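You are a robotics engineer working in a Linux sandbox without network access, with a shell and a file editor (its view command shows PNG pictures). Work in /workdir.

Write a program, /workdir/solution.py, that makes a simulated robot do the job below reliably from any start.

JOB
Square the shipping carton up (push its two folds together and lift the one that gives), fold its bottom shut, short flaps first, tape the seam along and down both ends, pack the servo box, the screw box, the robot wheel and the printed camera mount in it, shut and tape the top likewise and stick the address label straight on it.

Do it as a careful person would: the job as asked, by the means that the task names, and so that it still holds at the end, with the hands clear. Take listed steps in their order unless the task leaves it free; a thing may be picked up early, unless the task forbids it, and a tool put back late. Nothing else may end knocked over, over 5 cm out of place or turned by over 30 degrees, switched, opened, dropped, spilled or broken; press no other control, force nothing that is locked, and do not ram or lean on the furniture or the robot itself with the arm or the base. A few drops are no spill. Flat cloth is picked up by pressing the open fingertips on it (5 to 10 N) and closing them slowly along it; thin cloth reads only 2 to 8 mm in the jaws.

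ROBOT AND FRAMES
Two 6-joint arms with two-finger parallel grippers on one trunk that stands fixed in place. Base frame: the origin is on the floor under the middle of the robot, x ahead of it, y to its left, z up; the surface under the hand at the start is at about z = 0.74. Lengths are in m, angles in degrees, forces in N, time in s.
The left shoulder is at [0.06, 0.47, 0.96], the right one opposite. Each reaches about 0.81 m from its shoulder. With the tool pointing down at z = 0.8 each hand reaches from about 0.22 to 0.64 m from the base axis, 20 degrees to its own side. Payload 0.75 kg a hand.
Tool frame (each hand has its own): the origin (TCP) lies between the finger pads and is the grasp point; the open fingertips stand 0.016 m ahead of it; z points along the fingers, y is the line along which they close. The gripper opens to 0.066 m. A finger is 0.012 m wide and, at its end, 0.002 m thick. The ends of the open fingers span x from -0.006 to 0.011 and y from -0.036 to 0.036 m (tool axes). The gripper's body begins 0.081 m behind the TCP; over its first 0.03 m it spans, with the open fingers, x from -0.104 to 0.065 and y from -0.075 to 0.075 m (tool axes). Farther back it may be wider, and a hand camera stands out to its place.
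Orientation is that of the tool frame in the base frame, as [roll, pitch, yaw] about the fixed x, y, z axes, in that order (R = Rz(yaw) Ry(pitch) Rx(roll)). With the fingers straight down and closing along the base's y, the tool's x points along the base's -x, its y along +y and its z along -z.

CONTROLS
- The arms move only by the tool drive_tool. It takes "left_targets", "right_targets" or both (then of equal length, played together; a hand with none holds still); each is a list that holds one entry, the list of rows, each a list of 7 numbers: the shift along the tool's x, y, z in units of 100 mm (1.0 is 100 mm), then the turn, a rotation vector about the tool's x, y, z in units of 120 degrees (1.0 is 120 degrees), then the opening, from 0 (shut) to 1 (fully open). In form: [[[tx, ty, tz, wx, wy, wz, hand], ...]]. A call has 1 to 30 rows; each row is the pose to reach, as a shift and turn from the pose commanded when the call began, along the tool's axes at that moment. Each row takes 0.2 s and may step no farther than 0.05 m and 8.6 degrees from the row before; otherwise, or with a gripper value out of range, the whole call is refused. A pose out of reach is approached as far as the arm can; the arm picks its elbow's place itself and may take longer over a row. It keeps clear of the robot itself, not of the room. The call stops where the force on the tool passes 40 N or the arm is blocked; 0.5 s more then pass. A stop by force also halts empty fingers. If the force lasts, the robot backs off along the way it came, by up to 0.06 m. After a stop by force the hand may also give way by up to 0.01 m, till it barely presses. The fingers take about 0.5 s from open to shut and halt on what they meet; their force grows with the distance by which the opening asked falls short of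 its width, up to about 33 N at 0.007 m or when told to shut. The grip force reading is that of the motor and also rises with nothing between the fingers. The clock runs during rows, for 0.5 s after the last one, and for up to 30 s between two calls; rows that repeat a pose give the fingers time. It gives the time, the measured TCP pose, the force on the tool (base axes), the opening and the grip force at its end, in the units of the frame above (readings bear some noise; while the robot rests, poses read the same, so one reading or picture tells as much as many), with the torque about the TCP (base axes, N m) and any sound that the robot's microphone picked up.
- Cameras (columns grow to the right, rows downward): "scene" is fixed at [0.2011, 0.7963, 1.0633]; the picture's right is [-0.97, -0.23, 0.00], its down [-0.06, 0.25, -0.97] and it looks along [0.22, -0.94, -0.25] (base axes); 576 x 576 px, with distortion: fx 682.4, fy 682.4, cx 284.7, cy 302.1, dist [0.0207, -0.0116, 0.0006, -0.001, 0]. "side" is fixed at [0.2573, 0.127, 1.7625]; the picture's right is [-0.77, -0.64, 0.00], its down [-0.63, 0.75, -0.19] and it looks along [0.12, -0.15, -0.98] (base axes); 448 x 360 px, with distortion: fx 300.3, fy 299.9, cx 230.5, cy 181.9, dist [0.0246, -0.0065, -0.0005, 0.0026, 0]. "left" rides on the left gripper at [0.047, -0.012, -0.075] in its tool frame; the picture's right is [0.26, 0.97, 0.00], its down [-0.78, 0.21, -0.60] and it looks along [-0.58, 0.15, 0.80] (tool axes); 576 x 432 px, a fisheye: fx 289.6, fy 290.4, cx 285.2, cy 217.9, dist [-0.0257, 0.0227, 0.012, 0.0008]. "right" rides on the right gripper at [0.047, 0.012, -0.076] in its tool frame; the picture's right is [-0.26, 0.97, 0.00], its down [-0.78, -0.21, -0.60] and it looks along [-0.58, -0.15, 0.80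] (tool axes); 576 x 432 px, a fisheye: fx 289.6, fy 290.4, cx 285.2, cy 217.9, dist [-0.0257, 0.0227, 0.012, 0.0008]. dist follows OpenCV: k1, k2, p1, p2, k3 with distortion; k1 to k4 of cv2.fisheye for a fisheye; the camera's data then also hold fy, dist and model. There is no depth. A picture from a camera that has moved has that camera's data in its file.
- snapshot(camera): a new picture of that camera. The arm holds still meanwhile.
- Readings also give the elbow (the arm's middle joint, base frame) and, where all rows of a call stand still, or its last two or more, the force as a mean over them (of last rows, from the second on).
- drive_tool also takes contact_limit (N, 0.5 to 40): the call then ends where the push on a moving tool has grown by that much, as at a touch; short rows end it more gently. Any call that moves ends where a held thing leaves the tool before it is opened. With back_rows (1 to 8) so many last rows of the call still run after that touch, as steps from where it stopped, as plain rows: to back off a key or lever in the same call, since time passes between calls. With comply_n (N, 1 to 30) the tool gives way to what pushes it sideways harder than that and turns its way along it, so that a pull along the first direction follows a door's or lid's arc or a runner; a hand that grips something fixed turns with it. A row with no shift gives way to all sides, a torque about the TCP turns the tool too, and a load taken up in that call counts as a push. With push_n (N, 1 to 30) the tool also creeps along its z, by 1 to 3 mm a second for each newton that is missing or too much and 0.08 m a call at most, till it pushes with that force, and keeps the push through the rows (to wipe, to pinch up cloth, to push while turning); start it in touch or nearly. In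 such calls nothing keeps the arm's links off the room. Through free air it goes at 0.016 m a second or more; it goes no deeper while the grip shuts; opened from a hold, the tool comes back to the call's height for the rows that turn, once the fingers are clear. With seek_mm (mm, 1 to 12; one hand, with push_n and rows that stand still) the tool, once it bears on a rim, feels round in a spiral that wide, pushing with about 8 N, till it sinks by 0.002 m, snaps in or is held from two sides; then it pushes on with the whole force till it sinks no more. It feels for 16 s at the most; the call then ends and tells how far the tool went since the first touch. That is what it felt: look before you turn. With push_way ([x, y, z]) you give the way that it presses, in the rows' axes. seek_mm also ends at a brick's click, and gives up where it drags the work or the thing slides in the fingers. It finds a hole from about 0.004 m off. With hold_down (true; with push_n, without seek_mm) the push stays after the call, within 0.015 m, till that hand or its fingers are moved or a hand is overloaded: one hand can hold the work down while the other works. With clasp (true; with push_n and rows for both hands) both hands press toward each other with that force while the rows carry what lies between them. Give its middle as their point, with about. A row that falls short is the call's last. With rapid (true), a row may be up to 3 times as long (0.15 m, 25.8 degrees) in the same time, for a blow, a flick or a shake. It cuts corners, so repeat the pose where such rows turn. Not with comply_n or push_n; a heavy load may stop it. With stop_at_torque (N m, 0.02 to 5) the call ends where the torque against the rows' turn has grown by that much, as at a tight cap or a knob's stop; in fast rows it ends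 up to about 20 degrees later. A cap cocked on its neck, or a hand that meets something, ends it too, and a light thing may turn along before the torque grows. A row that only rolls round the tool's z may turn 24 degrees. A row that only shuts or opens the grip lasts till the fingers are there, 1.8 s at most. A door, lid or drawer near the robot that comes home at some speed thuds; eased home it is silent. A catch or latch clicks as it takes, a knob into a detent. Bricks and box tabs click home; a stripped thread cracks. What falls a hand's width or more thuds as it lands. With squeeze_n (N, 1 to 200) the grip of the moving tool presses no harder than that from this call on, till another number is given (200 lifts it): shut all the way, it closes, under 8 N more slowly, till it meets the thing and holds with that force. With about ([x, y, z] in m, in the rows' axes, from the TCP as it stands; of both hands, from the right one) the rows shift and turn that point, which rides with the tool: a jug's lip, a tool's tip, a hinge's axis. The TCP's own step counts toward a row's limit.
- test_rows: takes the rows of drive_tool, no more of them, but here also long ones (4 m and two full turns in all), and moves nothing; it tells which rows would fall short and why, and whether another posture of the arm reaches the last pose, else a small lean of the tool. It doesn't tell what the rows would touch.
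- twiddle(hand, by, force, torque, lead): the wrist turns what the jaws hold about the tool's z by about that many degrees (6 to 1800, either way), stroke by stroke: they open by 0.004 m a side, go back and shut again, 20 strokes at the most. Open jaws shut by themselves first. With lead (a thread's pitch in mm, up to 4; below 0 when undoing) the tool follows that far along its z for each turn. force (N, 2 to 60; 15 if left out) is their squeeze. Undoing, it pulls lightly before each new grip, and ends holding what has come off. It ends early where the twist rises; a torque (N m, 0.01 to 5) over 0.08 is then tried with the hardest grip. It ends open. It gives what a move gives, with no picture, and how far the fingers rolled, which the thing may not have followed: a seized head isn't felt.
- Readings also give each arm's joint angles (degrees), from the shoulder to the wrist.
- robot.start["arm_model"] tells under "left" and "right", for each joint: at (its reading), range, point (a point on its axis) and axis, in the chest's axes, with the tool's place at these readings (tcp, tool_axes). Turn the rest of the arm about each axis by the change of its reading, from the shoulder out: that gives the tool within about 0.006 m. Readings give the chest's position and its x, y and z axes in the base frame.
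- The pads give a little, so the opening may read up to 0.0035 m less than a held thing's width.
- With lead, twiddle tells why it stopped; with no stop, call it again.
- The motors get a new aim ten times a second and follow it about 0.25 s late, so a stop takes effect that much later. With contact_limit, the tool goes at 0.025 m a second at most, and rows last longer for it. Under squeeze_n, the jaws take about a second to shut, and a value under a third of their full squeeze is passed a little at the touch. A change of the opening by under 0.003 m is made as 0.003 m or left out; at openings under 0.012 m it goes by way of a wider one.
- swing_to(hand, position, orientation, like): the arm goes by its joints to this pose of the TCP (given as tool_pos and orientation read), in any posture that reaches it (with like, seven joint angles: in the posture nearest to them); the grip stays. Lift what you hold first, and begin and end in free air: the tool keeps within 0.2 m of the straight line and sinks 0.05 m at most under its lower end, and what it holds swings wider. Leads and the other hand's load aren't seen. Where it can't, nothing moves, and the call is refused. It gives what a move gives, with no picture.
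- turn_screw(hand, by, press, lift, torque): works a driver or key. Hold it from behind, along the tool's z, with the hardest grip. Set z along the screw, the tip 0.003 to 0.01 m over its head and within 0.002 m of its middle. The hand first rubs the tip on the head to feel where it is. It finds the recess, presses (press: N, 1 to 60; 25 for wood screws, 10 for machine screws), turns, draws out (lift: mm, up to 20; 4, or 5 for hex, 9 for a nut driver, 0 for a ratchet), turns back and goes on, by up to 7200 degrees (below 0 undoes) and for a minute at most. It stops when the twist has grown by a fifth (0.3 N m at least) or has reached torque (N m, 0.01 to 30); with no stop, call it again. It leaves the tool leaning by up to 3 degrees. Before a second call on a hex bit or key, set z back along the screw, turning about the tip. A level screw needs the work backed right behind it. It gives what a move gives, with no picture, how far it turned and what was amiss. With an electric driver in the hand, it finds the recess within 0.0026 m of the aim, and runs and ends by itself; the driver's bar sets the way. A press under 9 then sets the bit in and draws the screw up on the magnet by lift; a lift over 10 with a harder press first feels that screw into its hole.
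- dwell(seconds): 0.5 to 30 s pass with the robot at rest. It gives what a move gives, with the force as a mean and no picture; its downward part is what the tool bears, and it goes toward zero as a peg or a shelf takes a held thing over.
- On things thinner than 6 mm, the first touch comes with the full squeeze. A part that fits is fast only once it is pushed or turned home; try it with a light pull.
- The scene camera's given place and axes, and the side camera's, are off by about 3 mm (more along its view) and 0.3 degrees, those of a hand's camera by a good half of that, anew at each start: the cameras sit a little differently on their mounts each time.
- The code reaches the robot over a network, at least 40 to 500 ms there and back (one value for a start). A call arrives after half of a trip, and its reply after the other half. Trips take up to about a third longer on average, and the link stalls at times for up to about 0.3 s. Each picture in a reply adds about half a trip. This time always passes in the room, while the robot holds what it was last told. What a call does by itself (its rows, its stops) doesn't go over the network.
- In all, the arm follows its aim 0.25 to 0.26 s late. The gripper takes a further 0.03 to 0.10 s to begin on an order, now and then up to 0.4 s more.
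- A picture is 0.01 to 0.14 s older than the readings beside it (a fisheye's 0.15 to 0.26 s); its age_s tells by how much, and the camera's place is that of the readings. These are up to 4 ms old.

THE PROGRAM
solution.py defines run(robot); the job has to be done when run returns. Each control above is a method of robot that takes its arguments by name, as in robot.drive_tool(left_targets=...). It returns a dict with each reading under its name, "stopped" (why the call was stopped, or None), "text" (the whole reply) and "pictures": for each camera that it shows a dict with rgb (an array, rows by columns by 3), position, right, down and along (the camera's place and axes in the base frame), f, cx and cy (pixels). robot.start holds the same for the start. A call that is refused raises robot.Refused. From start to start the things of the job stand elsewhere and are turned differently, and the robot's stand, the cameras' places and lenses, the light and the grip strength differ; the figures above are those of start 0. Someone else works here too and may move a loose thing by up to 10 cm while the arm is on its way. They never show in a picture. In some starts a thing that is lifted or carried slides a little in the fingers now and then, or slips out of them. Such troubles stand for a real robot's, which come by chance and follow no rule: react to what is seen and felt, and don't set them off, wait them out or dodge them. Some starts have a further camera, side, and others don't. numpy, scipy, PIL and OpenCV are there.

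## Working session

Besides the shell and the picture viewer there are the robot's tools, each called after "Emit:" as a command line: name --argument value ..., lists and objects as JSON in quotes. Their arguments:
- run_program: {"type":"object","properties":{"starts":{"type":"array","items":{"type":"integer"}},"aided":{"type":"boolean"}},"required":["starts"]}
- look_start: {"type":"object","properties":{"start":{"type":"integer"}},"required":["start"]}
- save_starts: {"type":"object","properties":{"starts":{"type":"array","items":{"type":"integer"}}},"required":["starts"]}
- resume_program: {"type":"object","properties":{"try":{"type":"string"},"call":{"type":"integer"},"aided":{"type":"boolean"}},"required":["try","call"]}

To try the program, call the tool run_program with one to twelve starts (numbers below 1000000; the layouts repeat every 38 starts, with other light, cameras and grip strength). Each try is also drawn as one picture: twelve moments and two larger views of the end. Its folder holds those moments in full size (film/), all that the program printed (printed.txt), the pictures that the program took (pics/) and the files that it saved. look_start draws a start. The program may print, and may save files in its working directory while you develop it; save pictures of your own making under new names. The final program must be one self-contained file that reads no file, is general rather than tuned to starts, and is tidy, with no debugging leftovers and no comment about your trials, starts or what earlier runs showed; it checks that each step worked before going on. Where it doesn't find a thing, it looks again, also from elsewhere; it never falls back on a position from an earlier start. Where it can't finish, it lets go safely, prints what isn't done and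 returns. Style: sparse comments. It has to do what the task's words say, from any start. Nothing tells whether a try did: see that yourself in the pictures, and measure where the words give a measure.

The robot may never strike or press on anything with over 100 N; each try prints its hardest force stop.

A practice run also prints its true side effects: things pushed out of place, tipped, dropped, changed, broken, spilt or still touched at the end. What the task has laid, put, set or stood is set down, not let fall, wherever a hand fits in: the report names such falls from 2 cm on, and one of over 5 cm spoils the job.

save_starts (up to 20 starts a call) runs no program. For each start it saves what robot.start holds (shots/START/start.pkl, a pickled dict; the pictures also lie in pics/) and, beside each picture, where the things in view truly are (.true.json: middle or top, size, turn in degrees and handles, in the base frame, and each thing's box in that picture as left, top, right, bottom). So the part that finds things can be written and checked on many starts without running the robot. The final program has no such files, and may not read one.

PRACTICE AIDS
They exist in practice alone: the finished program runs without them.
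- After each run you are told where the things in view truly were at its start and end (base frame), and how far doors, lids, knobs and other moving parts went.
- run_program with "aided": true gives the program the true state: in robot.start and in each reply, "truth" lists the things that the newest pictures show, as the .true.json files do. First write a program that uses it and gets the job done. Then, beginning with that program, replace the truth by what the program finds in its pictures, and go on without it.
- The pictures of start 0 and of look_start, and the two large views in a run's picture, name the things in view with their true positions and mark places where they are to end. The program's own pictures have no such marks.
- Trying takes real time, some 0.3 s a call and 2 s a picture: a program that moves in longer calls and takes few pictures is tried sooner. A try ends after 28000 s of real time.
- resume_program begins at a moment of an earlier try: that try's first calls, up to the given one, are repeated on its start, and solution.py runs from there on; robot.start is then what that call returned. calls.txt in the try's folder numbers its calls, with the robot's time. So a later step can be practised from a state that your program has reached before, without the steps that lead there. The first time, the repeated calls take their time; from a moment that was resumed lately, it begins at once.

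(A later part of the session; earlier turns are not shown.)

```bash
cd /workdir && cat src/job1.py src/job2.py
```

```text
# ------------------------------------------------------------------ the job

SURVEY = (((0.34, 0.10, 1.03, -25, 95), (0.32, -0.47, 1.05, 0, 95)), ((0.33, 0.24, 1.05, -10, 102), (0.36, -0.22, 1.06, 0, 104)),
          ((0.42, 0.14, 1.0, -90, 62), (0.42, -0.33, 1.0, 90, 66)), ((0.30, 0.12, 1.02, -10, 66), (0.30, -0.25, 1.02, 5, 68)))
FARTHER = (((0.33, 0.02, 1.02, -50, 80), (0.33, -0.58, 1.03, -20, 85)), ((0.42, 0.3, 1.03, -20, 85), (0.38, -0.1, 1.02, 40, 80)))
HIGH = 1.05


def posed(x, y, z, azimuth, dip):
    return vec(x, y, z), pointing(azimuth, dip)


class Bench:
    """Knows where the things lie, and moves the items and the flat carton about."""

    def __init__(self, robot):
        self.bot = Robot(robot)
        self.left, self.right = self.arms = self.bot.arms
        self.items, self.held, self.gun, self.label = {}, {}, None, None
        self.height, self.body = 0.9, []

    def views(self, stations):
        shots = {arm: [] for arm in self.arms}
        for station in stations:
            self.bot.travel({arm: [posed(*where)] for arm, where in zip(self.arms, station)}, 0, OPEN)
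            for arm in self.arms:
                shots[arm].append(self.bot.look(arm))
        return shots

    def survey(self):
        for arm in self.arms:
            self.bot.swing(arm, arm.q)
        shots = {arm: [] for arm in self.arms}
        for stations in (SURVEY, FARTHER, SURVEY):
            for arm, more in self.views(stations).items():
                shots[arm] += more
                arm.white = np.median([shot.white for shot in shots[arm]], 0)
                dark = np.max([shot.light for shot in shots[arm]], 0) < -0.6
                arm.fingers = cv2.dilate(dark.astype(np.float32), np.ones((5, 5)))
                for shot in shots[arm]:
                    shot.balance(arm.white)
                    shot.fingers = arm.fingers
            faults = calibrate(self.arms, shots)
            if faults is None:
                continue
            for arm, found in zip(self.arms, faults):
                arm.recalibrate(found)
            every = shots[self.left] + shots[self.right]
            self.flat, self.label, self.gun = find_flat(every), find_label(every), find_gun(every)
            self.items = {name: find_item(every, name) for name in ITEMS}
            if not any(place is None for place in (self.flat, self.label, self.gun, *self.items.values())):
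                self.front, self.end = find_rims(every)
                self.tube = np.r_[self.flat, 0]
                return self.choose_site()
        raise Failed('the carton, the items, the label and the tape gun were not all found')

    def fixtures(self):
        return [solid(0, 0, 0, (0.36, 1.4, 0.1)), solid(*self.label, (0.122, 0.122, 0.078), 0.026), solid(*self.label, (*LABEL, 0.028), above=0.05),
                solid(*self.gun, (0.13, 0.03, 0.048), -0.09, -0.018), solid(*self.gun, (0.07, 0.104, 0.058), 0.036, 0.01),
                solid(*self.gun, (0.104, 0.07, 0.058), 0.036, 0.01), solid(*self.gun, (0.07, 0.06, 0.058), 0.12, -0.033)]

    def loose(self, but=None):
        return [solid(*place, ITEMS[name][1]) for name, place in self.items.items() if name != but]

    def watch(self, target, arms=None, wide=1.0):
        """Pictures of a spot from both sides."""
        paths = {}
        for arm in arms or self.arms:
            azimuth = bearing(target - shoulder(arm.side))
            options = [(target - wide * far * slant(heading(azimuth + k), dip), pointing(azimuth + k, dip + 10))
                       for dip in (62, 52, 42, 72, 32) for k in (0, -20, 20) for far in (0.24, 0.3)]
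            paths[arm] = [next((pose for pose in options if arm.ease([pose]) > 12 and pose[0][2] > target[2] + 0.15),
                               max(options, key=lambda pose: arm.ease([pose])))]
        self.bot.travel(paths, self.height, OPEN)
        return [self.bot.look(arm) for arm in paths]

    def rest(self, *arms):
        self.bot.travel({arm: [posed(0.3, 0.36 * arm.side, HIGH, -25 * arm.side, 85)] for arm in arms}, HIGH, OPEN)

    def choose_site(self):
        """Where the carton is to stand: in reach of both hands, with room to be turned."""
        def cost(p):
            return abs(p[1] + 0.14) + abs(p[0] - 0.35) + 5 * max(0, 0.15 - clearance(p[None], self.fixtures()))
        spots = grid((self.front + 0.1, 0.45), (-0.25, -0.09), 0.005).reshape(-1, 3)
        self.site = np.r_[min(spots, key=cost)[:2], -82]
        self.dock = vec(self.front + 0.05, self.site[1] + 0.18)

    def opening(self, place, slack=1.0):
        """How the left hand leans if the carton can be opened and stood up from this place, else None."""
        solids = self.fixtures()
        spread = flat_print(place)
        if spread[:, 0].max() > max(0.59, flat_print(self.flat)[:, 0].max()) or place[0] < self.front + 0.075 * slack:
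            return None
        fars = [far_fold(place, square) for square in (0, 45, 90)]
        back = 0.015 * heading(place[2])
        if clearance(spread, solids) < 0.01 * slack - 0.004 or clearance(hand_points(fars + [moved(fars[0], back)], 0), solids) < 0.012 * slack:
            return None
        if self.right.ease(fars) < 16 * slack:
            return None
        if any(clearance(footprint(*(place + (self.site - place) * t), 0.22, 0.252 - 0.07 * t), solids) < 0.012 * slack for t in (0.3, 0.6)):
            return None
        for skew in sorted((0, -12, -24), key=lambda skew: -min(self.left.ease([near_fold(place, skew)]), 19)):
            low = near_fold(place, skew)
            if self.left.ease([low]) > 14 * slack and clearance(hand_points([low, moved(low, -back)], 0), solids) > 0.015 * slack:
                for dip in (55, 45, 35):
                    if self.left.ease([near_fold(place, skew, dip, raised) for raised in (0, 25, 52)]) > 10 * slack:
                        return (skew, dip) if self.left.ease(standing_up(self.left, place, self.site, ON_FLAPS)) > 7 * slack else None
        return None

    def choose_flat(self):
        """The place nearest to where the flat carton lies from which it can be opened."""
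        if self.opening(self.flat, 0.8):
            return self.flat
        places = [vec(x, y, yaw) for x in np.arange(0.3, 0.47, 0.015) for y in np.arange(-0.24, 0.03, 0.015) for yaw in range(-115, -59, 5)]
        places.sort(key=lambda place: norm((place - self.flat) * (1, 1, 0.003)))
        for slack in (1.3, 1.0, 0.6):
            for place in places:
                if self.opening(place, slack):
                    return place
        raise Failed('there is no room to open the carton')

    def obstacles(self, but=None):
        return self.fixtures() + self.loose(but) + self.body

    def grade(self, arm, poses, opening, solids):
        """One where the arm is at ease in these poses and the hand well clear, below zero where they are impossible."""
        ease = arm.ease(poses) / 12
        return min(ease, clearance(hand_points(poses, opening), solids) / 0.012 - 0.2, 1) if ease > 0 else -1

    def plan_shift(self, arm, name, targets, floor=TABLE, solids=None):
        """The grade, grip and target with which an item is moved best."""
        best, around_it = (-1, None, None), self.obstacles(name)
        for grasp in grasps(name):
            pose, lean = holding(self.items[name], grasp), abs(grasp[1] - 90) / 200
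            first = self.grade(arm, [hover(pose), pose], min(grasp[2] + 0.02, OPEN), around_it)
            for k, target in enumerate(targets):
                if first - lean - k / 500 <= max(best[0], 0):
                    break
                pose = holding(target, grasp, floor)
                second = self.grade(arm, [hover(pose), pose], grasp[2] + 0.012, around_it if solids is None else solids)
                best = max(best, (min(first, second) - lean - k / 500, grasp, target), key=lambda plan: plan[0])
        return best

    def search(self, name):
        for wide in (1.0, 1.3):
            place = find_item(self.watch(vec(*self.items[name][:2], TABLE), wide=wide), name, around(self.items[name], 0.2 * wide))
            if place is not None:
                break
        else:
            place = find_item(sum(self.views(SURVEY + FARTHER).values(), []), name, ((0.2, 0.7), (-0.6, 0.45)))
        if place is None:
            raise Failed('the %s is not to be found' % name)
        self.items[name] = place
        self.rest(*self.arms)

    def pick(self, arm, name, grasp):
        """Looks again from close by and lifts the item; False if it is not where it was or does not come along."""
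        opening = min(grasp[2] + 0.02, OPEN)
        pose = holding(self.items[name], grasp)
        self.bot.travel({arm: [hover(pose), pose]}, self.height, OPEN)
        place = find_item([self.bot.look(arm)], name, around(self.items[name]))
        if place is None:
            self.search(name)
            return False
        change = place - self.items[name]
        change[2] = 0 if name == 'robot wheel' else wrap(change[2], 180)
        self.items[name] = self.items[name] + change
        pose = holding(self.items[name], grasp)
        if norm(change * (1, 1, 0.001)) > 0.02 or arm.ease([hover(pose), pose]) < 1:
            return False
        self.bot.move({arm: [(*hover(pose, 0.04), opening)]})
        self.bot.settle(arm)
        self.bot.move({arm: [pose]}, step=0.02)
        self.bot.settle(arm, within=0.003, tries=1)
        self.bot.grip(arm, 0, squeeze_n=10)
        self.held[arm] = name, grasp
        if abs(arm.gap - grasp[2]) < 0.006 and self.bot.move({arm: [moved(pose, 0.04 * Z)]}, step=0.02) and arm.gap > grasp[2] - 0.008:
            return True
        self.release(arm, pose, OPEN)
        return False

    def release(self, arm, pose, opening, rise=0.08):
        self.bot.move({arm: [(*pose, None)]}, step=0.02)
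        self.open(arm, opening)
        self.bot.move({arm: [moved(pose, 0.03 * Z), moved(pose, rise * Z)]}, step=0.03)

    def open(self, arm, opening):
        self.bot.grip(arm, opening, squeeze_n=200)
        self.held.pop(arm, None)

    def put_back(self, arm):
        name, grasp = self.held[arm]
        pose = holding(self.items[name], grasp)
        self.bot.travel({arm: [moved(pose, 0.02 * Z), pose]}, self.height)
        self.release(arm, pose, min(grasp[2] + 0.016, OPEN))

    def shift(self, arm, name, grasp, target):
        """Moves an item to another place on the table; False if it has to be tried again."""
        if not self.pick(arm, name, grasp):
            return False
        pose = holding(target, grasp)
        way = [arm.goal[0] + (pose[0] - arm.goal[0]) * t for t in np.linspace(0, 1, 12)]
        clear = clearance(np.array(way) * (1, 1, 0) + (TABLE + 0.04) * Z, self.fixtures()[1:] + [s for s in self.body if s[2][2] > 0.01]) > 0.1
        if not self.bot.travel({arm: [moved(pose, 0.02 * Z), pose]}, 0.82 if clear else self.height) or arm.gap < grasp[2] - 0.008:
            self.items[name] = np.r_[arm.goal[0][:2], 0]
            self.release(arm, arm.goal, OPEN)
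            self.search(name)
            return False
        self.bot.settle(arm)
        self.release(arm, pose, min(grasp[2] + 0.016, OPEN))
        self.items[name] = target
        return True

    def nudge(self, name):
        """Pushes an item that no hand can take to where one can."""
        place, solids, plans = self.items[name], self.obstacles(name), []
        spot = vec(*place[:2], TABLE + 0.009)
        for way in map(heading, range(0, 360, 20)):
            end = spot + 0.06 * way
            there = np.r_[end[:2], place[2]]
            if clearance(np.array([(spot + end) / 2, end]), solids) < 0.03 or end[0] < self.front + 0.04 or end[1] > self.end - 0.04:
                continue
            gain = 0.1 * self.handy(name, there) + 0.05 * self.graspable(self.right, name, there, solids) - norm(end[:2] - self.dock)
            for arm, dip in itertools.product(self.arms, (75, 60, 48, 38)):
                azimuth = bearing(spot - shoulder(arm.side))
                back = 0.05 + max(0, -way @ heading(azimuth)) * 0.035 * cos(dip) / sin(dip)
                path = [edge_on(tip, azimuth, dip, azimuth - 90 * arm.side) for tip in (spot - back * way, spot, end - 0.03 * way)]
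                grade = self.grade(arm, [moved(path[0], k * Z) for k in (0.06, 0.03)] + path, 0, solids)
                plans += [(min(grade, 0.7) / 4 + gain, arm, path)] * int(grade > 0.2)
        if not plans:
            raise Failed('the %s is out of reach' % name)
        _, arm, path = max(plans, key=lambda plan: plan[0])
        self.bot.travel({arm: [moved(path[0], 0.04 * Z)] + path}, self.height, 0)
        self.bot.settle(arm)
        self.bot.move({arm: [moved(path[0], 0.015 * Z)]}, step=0.012)
        if arm.short[2] > -0.009:
            self.bot.move({arm: path + [moved(path[-1], 0.06 * Z)]}, step=0.012)
        self.search(name)

    def standing_room(self):
        return solid(*self.site, (0.25, 0.22, 0.18))

    def graspable(self, arm, name, place, solids):
        return any(self.grade(arm, [hover(pose), pose], min(grasp[2] + 0.02, OPEN), solids) > 0.4
                   for grasp in grasps(name) for pose in [holding(place, grasp)])

    def handy(self, name, place):
        """Whether the left hand can still fetch an item from a place when the carton stands."""
        return self.graspable(self.left, name, place, self.fixtures() + [self.standing_room()])

    def make_room(self, goal, way):
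        """Moves the items that lie where the carton or the hands have to go."""
        lean = self.opening(goal, 0.6)
        low = near_fold(goal, *lean)
        ring = [self.site[:2] + r * heading(k)[:2] for r in (0.08, 0.15) for k in range(0, 360, 12)]
        busy = np.concatenate(
            [flat_print(place) for place in way[1:] + [goal] * (len(way) > 1)]
            + [footprint(*(goal + (self.site - goal) * t), 0.24, 0.26) for t in (0.3, 0.6)]
            + [hand_points([low, moved(low, -0.03 * heading(goal[2]))], 0) - 0.015 * Z, np.c_[ring, np.full(len(ring), TABLE)]])
        spare = np.concatenate([busy, flat_print(self.flat), footprint(*self.dock, 0, 0.1, 0.1)])
        for _ in range(14):
            names = [name for name, place in self.items.items()
                     if clearance(busy, [solid(*place, ITEMS[name][1])]) < 0.015 or not self.handy(name, place)]
            if not names:
                return
            for arms, avoid in ((self.arms, spare), ([self.right], flat_print(self.flat))):
                plans = [(*self.plan_shift(arm, name, self.parking(arm, name, avoid)), arm, name) for arm in arms for name in names]
                grade, grasp, target, arm, name = max(plans, key=lambda plan: min(plan[0], 0.3) + plan[0] / 100 + plan[3].side / 20 * (plan[0] > 0))
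                if grade > 0:
                    self.shift(arm, name, grasp, target)
                    break
            else:
                self.nudge(names[0])
            self.rest(self.right)
        raise Failed('the items could not be moved out of the way')

    def parking(self, arm, name, spare):
        """Free places for an item, the roomiest and nearest first, each with several turns."""
        others, spots = self.fixtures() + self.loose(name) + [self.standing_room()], []
        for p in grid((self.front + 0.05, 0.6), (-0.1, self.end - 0.045), 0.02).reshape(-1, 3):
            room = min(clearance(p[None], others) - 0.035, np.linalg.norm(spare - p, axis=1).min() - 0.04)
            far, left = (norm((p - shoulder(side))[:2]) for side in (arm.side, LEFT))
            if room > 0.012 and 0.22 < min(far, left) and max(far - 0.04, left) < 0.6:
                spots.append((0.2 * norm(p[:2] - self.items[name][:2]) + max(0, far - 0.52, left - 0.52) - min(room, 0.04), *p[:2]))
        places = (vec(x, y, yaw) for _, x, y in sorted(spots)[:30] for yaw in range(0, 360, 30))
        free = (place for place in places if clearance(spare, [solid(*place, ITEMS[name][1])]) > 0.022 and self.handy(name, place))
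        return list(itertools.islice(free, 48))

    def see_flat(self, guess):
        centre = vec(guess[0], guess[1], TABLE) + WIDE / 2 * heading(guess[2])
        for wide in (1.1, 1.3):
            shots = self.watch(centre, wide=wide)
            fit = best_fit(shots, lying, (guess, spot_flat(shots)), PLACE)
            if fit.share > 0.6:
                self.flat = fit.x
                return
        raise Failed('the flat carton is not to be seen')

    def plan_drag(self, goal):
        """The flat carton's way and the hands' paths. One hand alone either slides it by its middle or turns it by its end."""
        def room(place):
            return min(clearance(flat_print(place), self.fixtures()), 0.02)

        def press(arm, way, spots):
            paths = (pressing(arm.side, way, spot, dip) for dip in (88, 78, 70, 62) for spot in spots)
            return next((path for path in paths if self.grade(arm, [moved(path[0], 0.06 * Z)] + path[::3], OPEN, self.fixtures()) > 0.7), None)

        shares, change = np.linspace(0, 1, 7), goal - self.flat
        way = max(([self.flat + change * (t, t, t ** lead) for t in shares] for lead in (1, 2, 0.5)), key=lambda way: min(map(room, way[2:])))
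        paths = {self.left: press(self.left, way, ((-0.06, 0), (-0.06, -0.05), (-0.07, -0.08))),
                 self.right: press(self.right, way, ((0.21, 0), (0.19, -0.04), (0.19, 0.04)))}
        if None not in paths.values():
            return way, paths
        plans, middle, end = [], ((0.075, 0), (0.1, 0), (0.13, 0)), ((0.24, 0), (0.22, 0))
        for part, spots in ((change * (1, 1, 0), middle), (change * (1, 0, 0), middle), (change * (0, 0, 1), end)):
            way = list(itertools.takewhile(lambda place: room(place) > min(0.008, room(self.flat) - 0.002), (self.flat + part * t for t in shares)))
            path = len(way) > 1 and press(self.right, way, spots)
            plans += [(way, {self.right: path})] * bool(path)
        if not plans:
            raise Failed('the flat carton is out of reach')
        return min(plans, key=lambda plan: norm((plan[0][-1] - goal) * (1, 1, 0.003)))

    def drag(self, paths):
        """Presses on the flat carton and slides it."""
        if self.left not in paths:
            self.rest(self.left)
        self.bot.travel({arm: [moved(path[0], 0.02 * Z)] + path for arm, path in paths.items()}, self.height, OPEN)
        self.bot.move({arm: [path[0], (None, None, None, -8 * Z)] + [(*pose, None, 4 * unit(pose[0] - before[0]) - 8 * Z)
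                                                                    for before, pose in zip(path, path[1:])]
                       for arm, path in paths.items()}, step=0.012, spin=4, insist=2)
        self.bot.settle(*paths, within=0.005, tries=1)
        self.bot.move({arm: [(*arm.pose, None, FREE), moved(arm.pose, 0.05 * Z)] for arm in paths}, step=0.025, insist=1)

    def lay_out(self):
        """Makes room and brings the flat carton to where both hands can open it."""
        for _ in range(7):
            self.body = [solid(*self.flat, (0.366, 0.252, 0.01), WIDE / 2)]
            before, goal = self.flat, self.choose_flat()
            way, paths = ([goal], None) if goal is before else self.plan_drag(goal)
            self.make_room(goal, way)
            self.see_flat(before)
            if norm((self.flat - before) * (1, 1, 0.003)) < 0.02:
                if paths:
                    self.drag(paths)
                    self.see_flat(way[-1])
                if norm((self.flat - goal) * (1, 1, 0.003)) < 0.02 and self.opening(self.flat, 0.6):
                    return
        raise Failed('the flat carton could not be brought within reach')
```

```bash
cd /workdir && cat src/job3.py src/job4.py src/shapes.py src/room.py
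```

```text
class Job(Bench):
    def see_tube(self, guess, squares, far=0):
        """Place and squareness of the carton on its front wall."""
        for wide in (1.2, 1.45):
            shots = self.watch(vec(guess[0], guess[1], TABLE + 0.06), wide=wide)
            fit = best_fit(shots, lambda *x: lying(*x, far), [np.r_[guess[:3], square] for square in squares], np.r_[PLACE, 15])
            if fit.share > 0.55:
                return fit.x
        raise Failed('the carton is not to be seen')

    def bend(self, place, squeeze, higher):
        """Pushes the two folds together, lifts the right one and bends the walls past square, so that they stay."""
        def push(square, force):
            self.bot.move({left: [(*low, None, 0.5 * force * u)], right: [(*moved(far_fold(place, square), lift), None, -force * u)]},
                          step=0.012, insist=2)

        left, right, u = self.left, self.right, heading(place[2])
        lean = self.opening(place[:3], 0.3) or (0, 45)
        out = unit(flat(vec(*place[:2], 0) - shoulder(LEFT)))
        brace, first = u - 0.6 * out * (out @ u), place[3] * (place[3] > 10)
        low, rising = near_fold(place, *lean), [near_fold(place, *lean, raised) for raised in (5, 10, 18, 26, 34, 42, 50)]
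        starts = {left: moved(low, -0.013 * u), right: moved(far_fold(place, first), 0.013 * u)}
        self.bot.travel({left: [moved(starts[left], 0.015 * Z), low] + rising,
                         right: [moved(starts[right], 0.01 * Z), far_fold(place, 45), far_fold(place, 86)]}, self.height, 0)
        self.bot.settle(left, right)
        self.bot.move({left: [moved(starts[left], -0.005 * Z)], right: [moved(starts[right], -0.0117 * Z * (not first))]}, step=0.007)
        level = np.clip([arm.pose[0][2] - starts[arm][0][2] for arm in self.arms], -0.012, (0.005, -0.003))
        low, lift = moved(low, (level[0] - 0.001) * Z), (level[1] + 0.0077 + higher) * Z * (not first)
        self.bot.move({right: [moved(starts[right], lift - 0.004 * u)]})
        self.bot.settle(right, within=0.0006, tries=3)
        for force in (0, 4, 8):
            push(first, force)
        if not first:
            for square, force in [(0, 12), (3.5, 12)] + [(7.5, force) for force in np.arange(12, squeeze + 1, 3.5)]:
                push(square, force)
        for square in (10, 14, 19, 25, 32, 40, 50, 62, 74, 86):
            if square > first:
                push(square, np.interp(square, (10, 35, 86), (12 if first else squeeze, 10, 8)))
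            span = norm(right.pose[0] + TIP * right.pose[1][:, 2] - left.pose[0] - TIP * left.pose[1][:, 2])
            if square == 32 and not first and span > 0.359:
                for square in (20, 10, 0):
                    push(square, 6)
                break
        else:
            self.bot.move({left: [(*moved(pose, 0.003 * u), None, 8 * brace) for pose in rising]}, step=0.012, insist=2)
            self.bot.wait(6)
            self.bot.move({left: [(*pose, None, 2 * brace) for pose in rising[::-1] + [moved(low, 0.004 * Z)]]}, step=0.015, insist=2)
        self.bot.move({arm: [(None, None, None, FREE), moved(arm.goal, way + 0.02 * Z), moved(arm.goal, way + 0.08 * Z)]
                       for arm, way in ((left, -0.03 * u), (right, 0.05 * u * (square > 40) + 0.005 * u))}, step=0.015, insist=2)

    def square_up(self):
        for squeeze, higher in ((22.5, 0), (22.5, 0.001), (26, 0), (26, -0.001), (26, 0.002)):
            if self.tube[3] < 10:
                self.flat, self.height = self.tube[:3], 0.9
                self.lay_out()
                self.tube = np.r_[self.flat, 0]
            self.height = 0.96
            self.bend(self.tube, squeeze, higher)
            self.tube = self.see_tube(self.tube, (85, 2, 40))
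            if self.tube[3] > 76:
                return
        raise Failed('the carton does not stay square')

    def see_box(self, *guesses):
        """Place, squareness and flaps of the standing carton."""
        model, sigma = functools.partial(standing, self.depth), np.r_[PLACE, 5, [20] * 4]
        for wide in (1.15, 1.4):
            shots = self.watch(vec(*guesses[0][:2], TABLE + self.depth + 0.04), wide=wide)
            fit = best_fit(shots, model, guesses, sigma)
            other = swung(shots, model, fit.x)
            wrong = np.abs(other - fit.x) > 25
            if wrong[4::2].any() or wrong.any() and max(fit.x[4::2]) < 30:
                fit = Fit(shots, lambda x: [model(*x)], np.where(wrong, other, fit.x), sigma, (9, 6, 4, 3))
            if fit.share > 0.55:
                self.box = fit.x
                return shots
        raise Failed('the carton is not to be seen')

    def stand(self, depth):
        """Takes the lying carton by its upper flap and stands it with that end up."""
        arm, u = self.left, heading(self.tube[2])
        path = standing_up(arm, self.tube + np.r_[(WIDE * cos(self.tube[3]) * u)[:2], 0, 0], self.site, depth)
        before = moved(path[0], -0.042 * heading(self.tube[2] + 90))
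        self.rest(self.right)
        self.bot.travel({arm: [moved(before, 0.03 * Z), before] + path}, 1.0, 0.045)
        self.bot.move({arm: [before]})
        self.bot.settle(arm)
        self.bot.move({arm: [path[0]]}, step=0.02)
        self.bot.grip(arm, 0, squeeze_n=200)
        self.bot.move({arm: [moved(pose, 0.002 * Z) for pose in path[1:]] + path[-1:]}, step=0.02, insist=1)
        self.bot.settle(arm, within=0.005, tries=1)
        self.bot.grip(arm, 0.045)
        self.bot.move({arm: [hover(path[-1], 0.06)]}, step=0.03)
        self.depth, self.height = depth, TABLE + depth + 0.18
        self.see_box(np.r_[self.site, 90, 0, 0, 0, 0])

    def rim(self):
        """The middle of the carton's upper end, the way along its seam and the way across."""
        x, y, yaw = self.box[:3]
        return vec(x, y, TABLE + self.depth + TALL / 2), heading(yaw), heading(yaw + 90)

    def flaps(self, *angles):
        return np.r_[self.box[:4], angles]

    def follow(self, paths, step):
        for k in range(len(paths[self.left])):
            self.bot.move({arm: path[k:k + 1] for arm, path in paths.items()}, step=step, insist=1)
            for arm in self.arms:
                arm.correct(0.5)

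    def fold_short(self):
        """Both hands push the short flaps in against each other, off the middle by as much as squares the carton."""
        def at(arm, inward, height, dip, gap=0.03, force=0.0):
            way, aside = u * arm.side, np.clip((90 - self.box[3]) * 0.002, -0.024, 0.024) * arm.side
            spot = top - (LONG / 2 - inward + abs(aside * cos(self.box[3]))) * way + height * Z - (0.01 + aside) * w
            return (*by_pad(spot, bearing(way), dip, gap), force * unit(height * way - inward * Z))

        def path(arm, steep):
            flap = min(self.box[6 + arm.side], 0)
            astride = 0.072 * sin(flap) - 0.02
            arc = ((astride, 0.1, 62, 0.044), (astride, 0.072 * cos(flap) - 0.016, 68, 0.044), (-0.006, 0.056, 68, 0.036),
                   (0.004, 0.055, 68, 0.03, 1), (0.013, 0.053, 68, 0.03, 2), (0.022, 0.049, 68, 0.03, 3), (0.032, 0.041, 66, 0.03, 3),
                   (0.041, 0.027, 58, 0.024, 4), (0.045, 0.01, 50, 0.015, 4), (0.043, -0.01, 45, 0.015, 4), (0.038, -0.024, 45, 0.015, 4))
            return [at(arm, inward, height, min(dip, steep), *more) for inward, height, dip, *more in arc]

        top, u, w = self.rim()
        paths = {arm: max((path(arm, steep) for steep in (68, 62, 56, 50)), key=lambda path: min(arm.ease(path), 8)) for arm in self.arms}
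        self.bot.travel(paths, self.height, 0.044)
        self.bot.settle(*self.arms, within=0.003, tries=1)
        paths = {arm: path[1:] for arm, path in paths.items()}
        self.follow(paths, 0.012)
        self.bot.wait(3)
        self.bot.move({arm: [at(arm, 0.03, 0.03, 48, 0.015), at(arm, -0.01, 0.1, 55, 0.015)] for arm in self.arms}, step=0.025, insist=1)

    def crease(self, end, gap):
        """Pinches a short flap against its wall, so that it stays level."""
        def at(opening, height=-0.024):
            tip = top + end * u * (0.108 - min(opening, 0.03) / 2) + height * Z + 0.0016 * (90 - dip) * w
            return (*by_tip(tip, pointing(self.box[2] + 90, dip)), opening)

        arm, (top, u, w) = self.right, self.rim()
        for dip in (90, 82, 74, 66):
            if arm.ease([at(OPEN, 0.1), at(OPEN)]) > 8:
                break
        self.bot.travel({arm: [at(OPEN, 0.1), at(OPEN)]}, self.height, OPEN)
        self.bot.move({arm: [at(OPEN, 0.035)]})
        self.bot.settle(arm, within=0.003, tries=1)
        self.bot.move({arm: [(*at(OPEN), -3 * Z)]}, step=0.015)
        self.bot.move({arm: [at(opening) for opening in (0.045, 0.045, 0.03, 0.03, 0.02, 0.02, gap, gap)]}, insist=4)
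        self.bot.wait(3)
        self.bot.move({arm: [(*at(0.03), FREE), at(OPEN), at(OPEN), at(OPEN, 0.03), at(OPEN, 0.1)]}, step=0.03, insist=4)

    def at_long(self, arm, inward, height, force=0.0):
        """The left hand at the near flap, the right hand at the far one, with the inner finger at a place from the hinge."""
        top, u, w = self.rim()
        way = w * arm.side
        tip = top - (0.113 - inward) * way + (height + 0.004) * Z + np.interp(inward, (0.005, 0.025), (0.02, 0.004)) * u * arm.side
        return (*by_tip(tip, pointing(bearing(u * arm.side), 50 - 5 * arm.side)), OPEN, force * unit(height * way - inward * Z))

    def bend_long(self, starts, arc, leave):
        """Turns both long flaps at once along an arc (angle, radius, torque)."""
        paths = {arm: [self.at_long(arm, r * sin(a), r * cos(a), torque / r) for a, r, torque in arc] for arm in self.arms}
        starts = dict(zip(self.arms, starts))
        self.bot.travel({arm: [self.at_long(arm, starts[arm], 0.11)] + path for arm, path in paths.items()}, self.height, OPEN)
        self.bot.move({arm: [self.at_long(arm, starts[arm], 0.05)] for arm in self.arms}, step=0.03)
        self.bot.settle(*self.arms, within=0.003, tries=1)
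        self.follow(paths, 0.015)
        self.bot.wait(6)
        self.bot.move({arm: [self.at_long(arm, *spot) for spot in leave] for arm in self.arms}, step=0.02, insist=1)

    def fold_long(self):
        arc = ((-25, 0.054, 0), (-10, 0.052, 0.1), (5, 0.052, 0.15), (18, 0.052, 0.22), (30, 0.05, 0.33), (42, 0.048, 0.42), (55, 0.045, 0.44),
               (68, 0.042, 0.38), (82, 0.04, 0.4), (92, 0.04, 0.5))
        self.bend_long([min(-0.02, -0.015 + 0.075 * sin(flap)) for flap in self.box[4::2]],
                       [point for point in arc if point[0] > min(*self.box[4::2], 0) - 5], ((0.04, 0.03), (0.025, 0.06), (0, 0.11)))

    def spread(self):
        """Bends the long flaps outwards, so that a hand fits between them."""
        for more in (0, 8, 16):
            if max(self.box[4::2]) < -22:
                return
            arc = ((5, 0.055, 0), (-8, 0.055, -0.15), (-22, 0.054, -0.25), (-36, 0.052, -0.35), (-48, 0.05, -0.4), (-56 - more, 0.048, -0.42))
            self.bend_long([0.02 + 0.075 * sin(flap) for flap in self.box[4::2]], arc, ((-0.02, 0.05), (-0.01, 0.11)))
            self.see_box(self.flaps(-32, 0, -32, 0), self.box)
        if max(self.box[4::2]) > -15:
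            raise Failed('the long flaps do not stay spread')

    def fold(self):
        """Folds the upper end shut, short flaps first."""
        for gap, enough in ((0.012, 88), (0.012, 88), (0.009, 87), (0.009, 85), (0.009, 80)):
            if min(self.box[5::2]) > enough:
                break
            if min(self.box[5::2]) < 55:
                self.fold_short()
                self.see_box(self.flaps(self.box[4], 66, self.box[6], 66), self.box)
            self.rest(self.left)
            for end, flap in zip((1, -1), self.box[5::2]):
                if 55 < flap <= enough:
                    self.crease(end, gap)
            self.see_box(self.flaps(self.box[4], 89, self.box[6], 89), self.box)
        else:
            raise Failed('the short flaps do not stay down')
        for _ in range(3):
            self.fold_long()
            self.see_box(self.flaps(53, 89, 53, 89), self.box)
            if min(self.box[4::2]) > 38:
                return
        raise Failed('the long flaps do not stay folded')


# -------------------------------------------------------------- the things

LONG, WIDE, TALL, FLAP, CARD = 0.21, 0.15, 0.101, 0.0755, 0.0035
ITEMS = {'servo box': ('blue', vec(0.068, 0.046, 0.028)), 'screw box': ('green', vec(0.056, 0.040, 0.032)),
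         'robot wheel': ('orange', vec(0.053, 0.053, 0.022)), 'camera mount': ('yellow', vec(0.048, 0.036, 0.035))}
LABEL, LABEL_Z, LABEL_ASIDE = vec(0.114, 0.076), 0.815, 0.032
GUN_Z = TABLE + 0.029
ON_FLAPS, ON_BOTTOM = 0.126, 0.054
GUN_GRIP, ROLLER = vec(-0.085, -0.018, 0), vec(0, -0.032, 0.233)


def carton(origin, axes, square=90.0, near=(0, 0, 0, 0), far=(0, 0, 0, 0)):
    """Walls, then the flaps at +z (near) and at -z (far), each in the order -y, +x, +y, -x; z runs through the tube."""
    slope = heading(square)
    corner = -(LONG * X + WIDE * slope) / 2
    walls, flaps = [], {1: [], -1: []}
    for i, (way, length) in enumerate(((X, LONG), (slope, WIDE), (-X, LONG), (-slope, WIDE))):
        out = vec(way[1], -way[0], 0)
        high = TALL / 2 - 0.004 * (i % 2)
        lap = CARD * sin(square)
        walls.append([corner + CARD * out - lap * way - high * Z, (length + 2 * lap) * way, 2 * high * Z])
        for end, angles in ((1, near), (-1, far)):
            c, s = cos(angles[i]), sin(angles[i])
            flaps[end].append([corner + CARD * 0.75 * (out * c + end * Z * s) + 0.002 * way + end * high * Z,
                               (length - 0.004) * way, FLAP * (end * Z * c - out * s)])
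        corner = corner + length * way
    faces = np.array(walls + flaps[1] + flaps[-1]) @ axes.T
    faces[:, 0] += origin
    return faces


def lying(x, y, yaw, square=2.0, far=0):
    """The tube on its front wall, whose middle is at x, y."""
    u = heading(yaw)
    centre = vec(x, y, TABLE + CARD) + WIDE / 2 * (u * cos(square) + Z * sin(square))
    return 'card', carton(centre, np.column_stack([u, Z, np.cross(u, Z)]), square, far=[far] * 4)


def standing(depth, x, y, yaw, square, *flaps):
    """The tube on end, with its middle at a depth over the table."""
    return 'card', carton(vec(x, y, TABLE + depth), turn(Z, yaw), square, flaps, [90 * (depth < ON_FLAPS)] * 4)


def item(name, x, y, yaw):
    colour, size = ITEMS[name]
    axes = turn(Z, yaw)
    if colour != 'yellow':
        return colour, block(vec(x, y, TABLE + size[2] / 2), axes, size)
    u, w = axes.T[:2] * size[:2, None]
    corner = vec(x, y, TABLE + 0.002) - (u + w) / 2
    return colour, np.array([[corner, u, w]] + [[corner + k * u + 0.2 * w, 0.6 * w, 0.03 * Z] for k in (0, 1)])


def label(x, y, yaw, z=LABEL_Z):
    u, w = turn(Z, yaw).T[:2] * LABEL[:, None]
    return 'pale', np.array([[vec(x, y, z) - (u + w) / 2, u, w]])


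def held_label(x, y, yaw, z):
    """The label drooping from its pinched end, whose middle is at x, y, z."""
    across = LABEL[1] * heading(yaw + 90)
    corner, faces = vec(x, y, z) - across / 2, []
    for dip in (22, 33, 37):
        faces.append([corner, LABEL[0] / 3 * slant(heading(yaw), dip), across])
        corner = corner + faces[-1][1]
    return 'pale', np.array(faces)


def handle(x, y, yaw):
    axes = turn(Z, yaw)
    return 'red', block(vec(x, y, GUN_Z) + axes @ vec(-0.0915, -0.018, 0), axes, (0.123, 0.02, 0.033))


# ---------------------------------------------------------------- clearance

def solid(x, y, yaw, size, ahead=0.0, aside=0.0, above=0.0):
    """An upright cuboid on or over the table: its centre, axes and half size."""
    axes = turn(Z, yaw)
    return vec(x, y, TABLE) + axes @ vec(ahead, aside, above + size[2] / 2), axes, vec(*size) / 2


def clearance(points, solids):
    return min((np.linalg.norm(np.maximum(np.abs((points - centre) @ axes) - half, 0), axis=1).min()
                for centre, axes, half in solids), default=1.0)


def hand_points(poses, opening):
    fingers = [(x, s * (opening / 2 + out), z) for s in (1, -1) for x in (-0.006, 0.008)
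               for out, z in ((0.002, TIP), (0.008, -0.01), (0.016, -0.035), (0.026, -0.06))]
    rail = [(x, y, z) for x in (-0.03, 0.022) for y in (-0.075, -0.04, 0, 0.04, 0.075) for z in (-0.081, -0.105)]
    bracket = [(x, y, z) for y in (-0.021, 0.021) for x, z in ((-0.065, -0.085), (-0.104, -0.098), (-0.104, -0.135))]
    camera = [(0.065, y, z) for y in (-0.025, 0.025) for z in (-0.078, -0.11)]
    own = np.array(fingers + rail + bracket + camera)
    return np.concatenate([pose[0] + own @ pose[1].T for pose in poses])


def footprint(x, y, yaw, length, width, ahead=0.0):
    u, w = np.meshgrid(np.linspace(-0.5, 0.5, 13) * length + ahead, np.linspace(-0.5, 0.5, 9) * width)
    return vec(x, y, TABLE + 0.005) + np.outer(u, heading(yaw)) + np.outer(w, heading(yaw + 90))


def flat_print(place):
    return footprint(*place, 0.366, 0.252, WIDE / 2)


def by_tip(tip, R):
    return tip - TIP * R[:, 2], R
```

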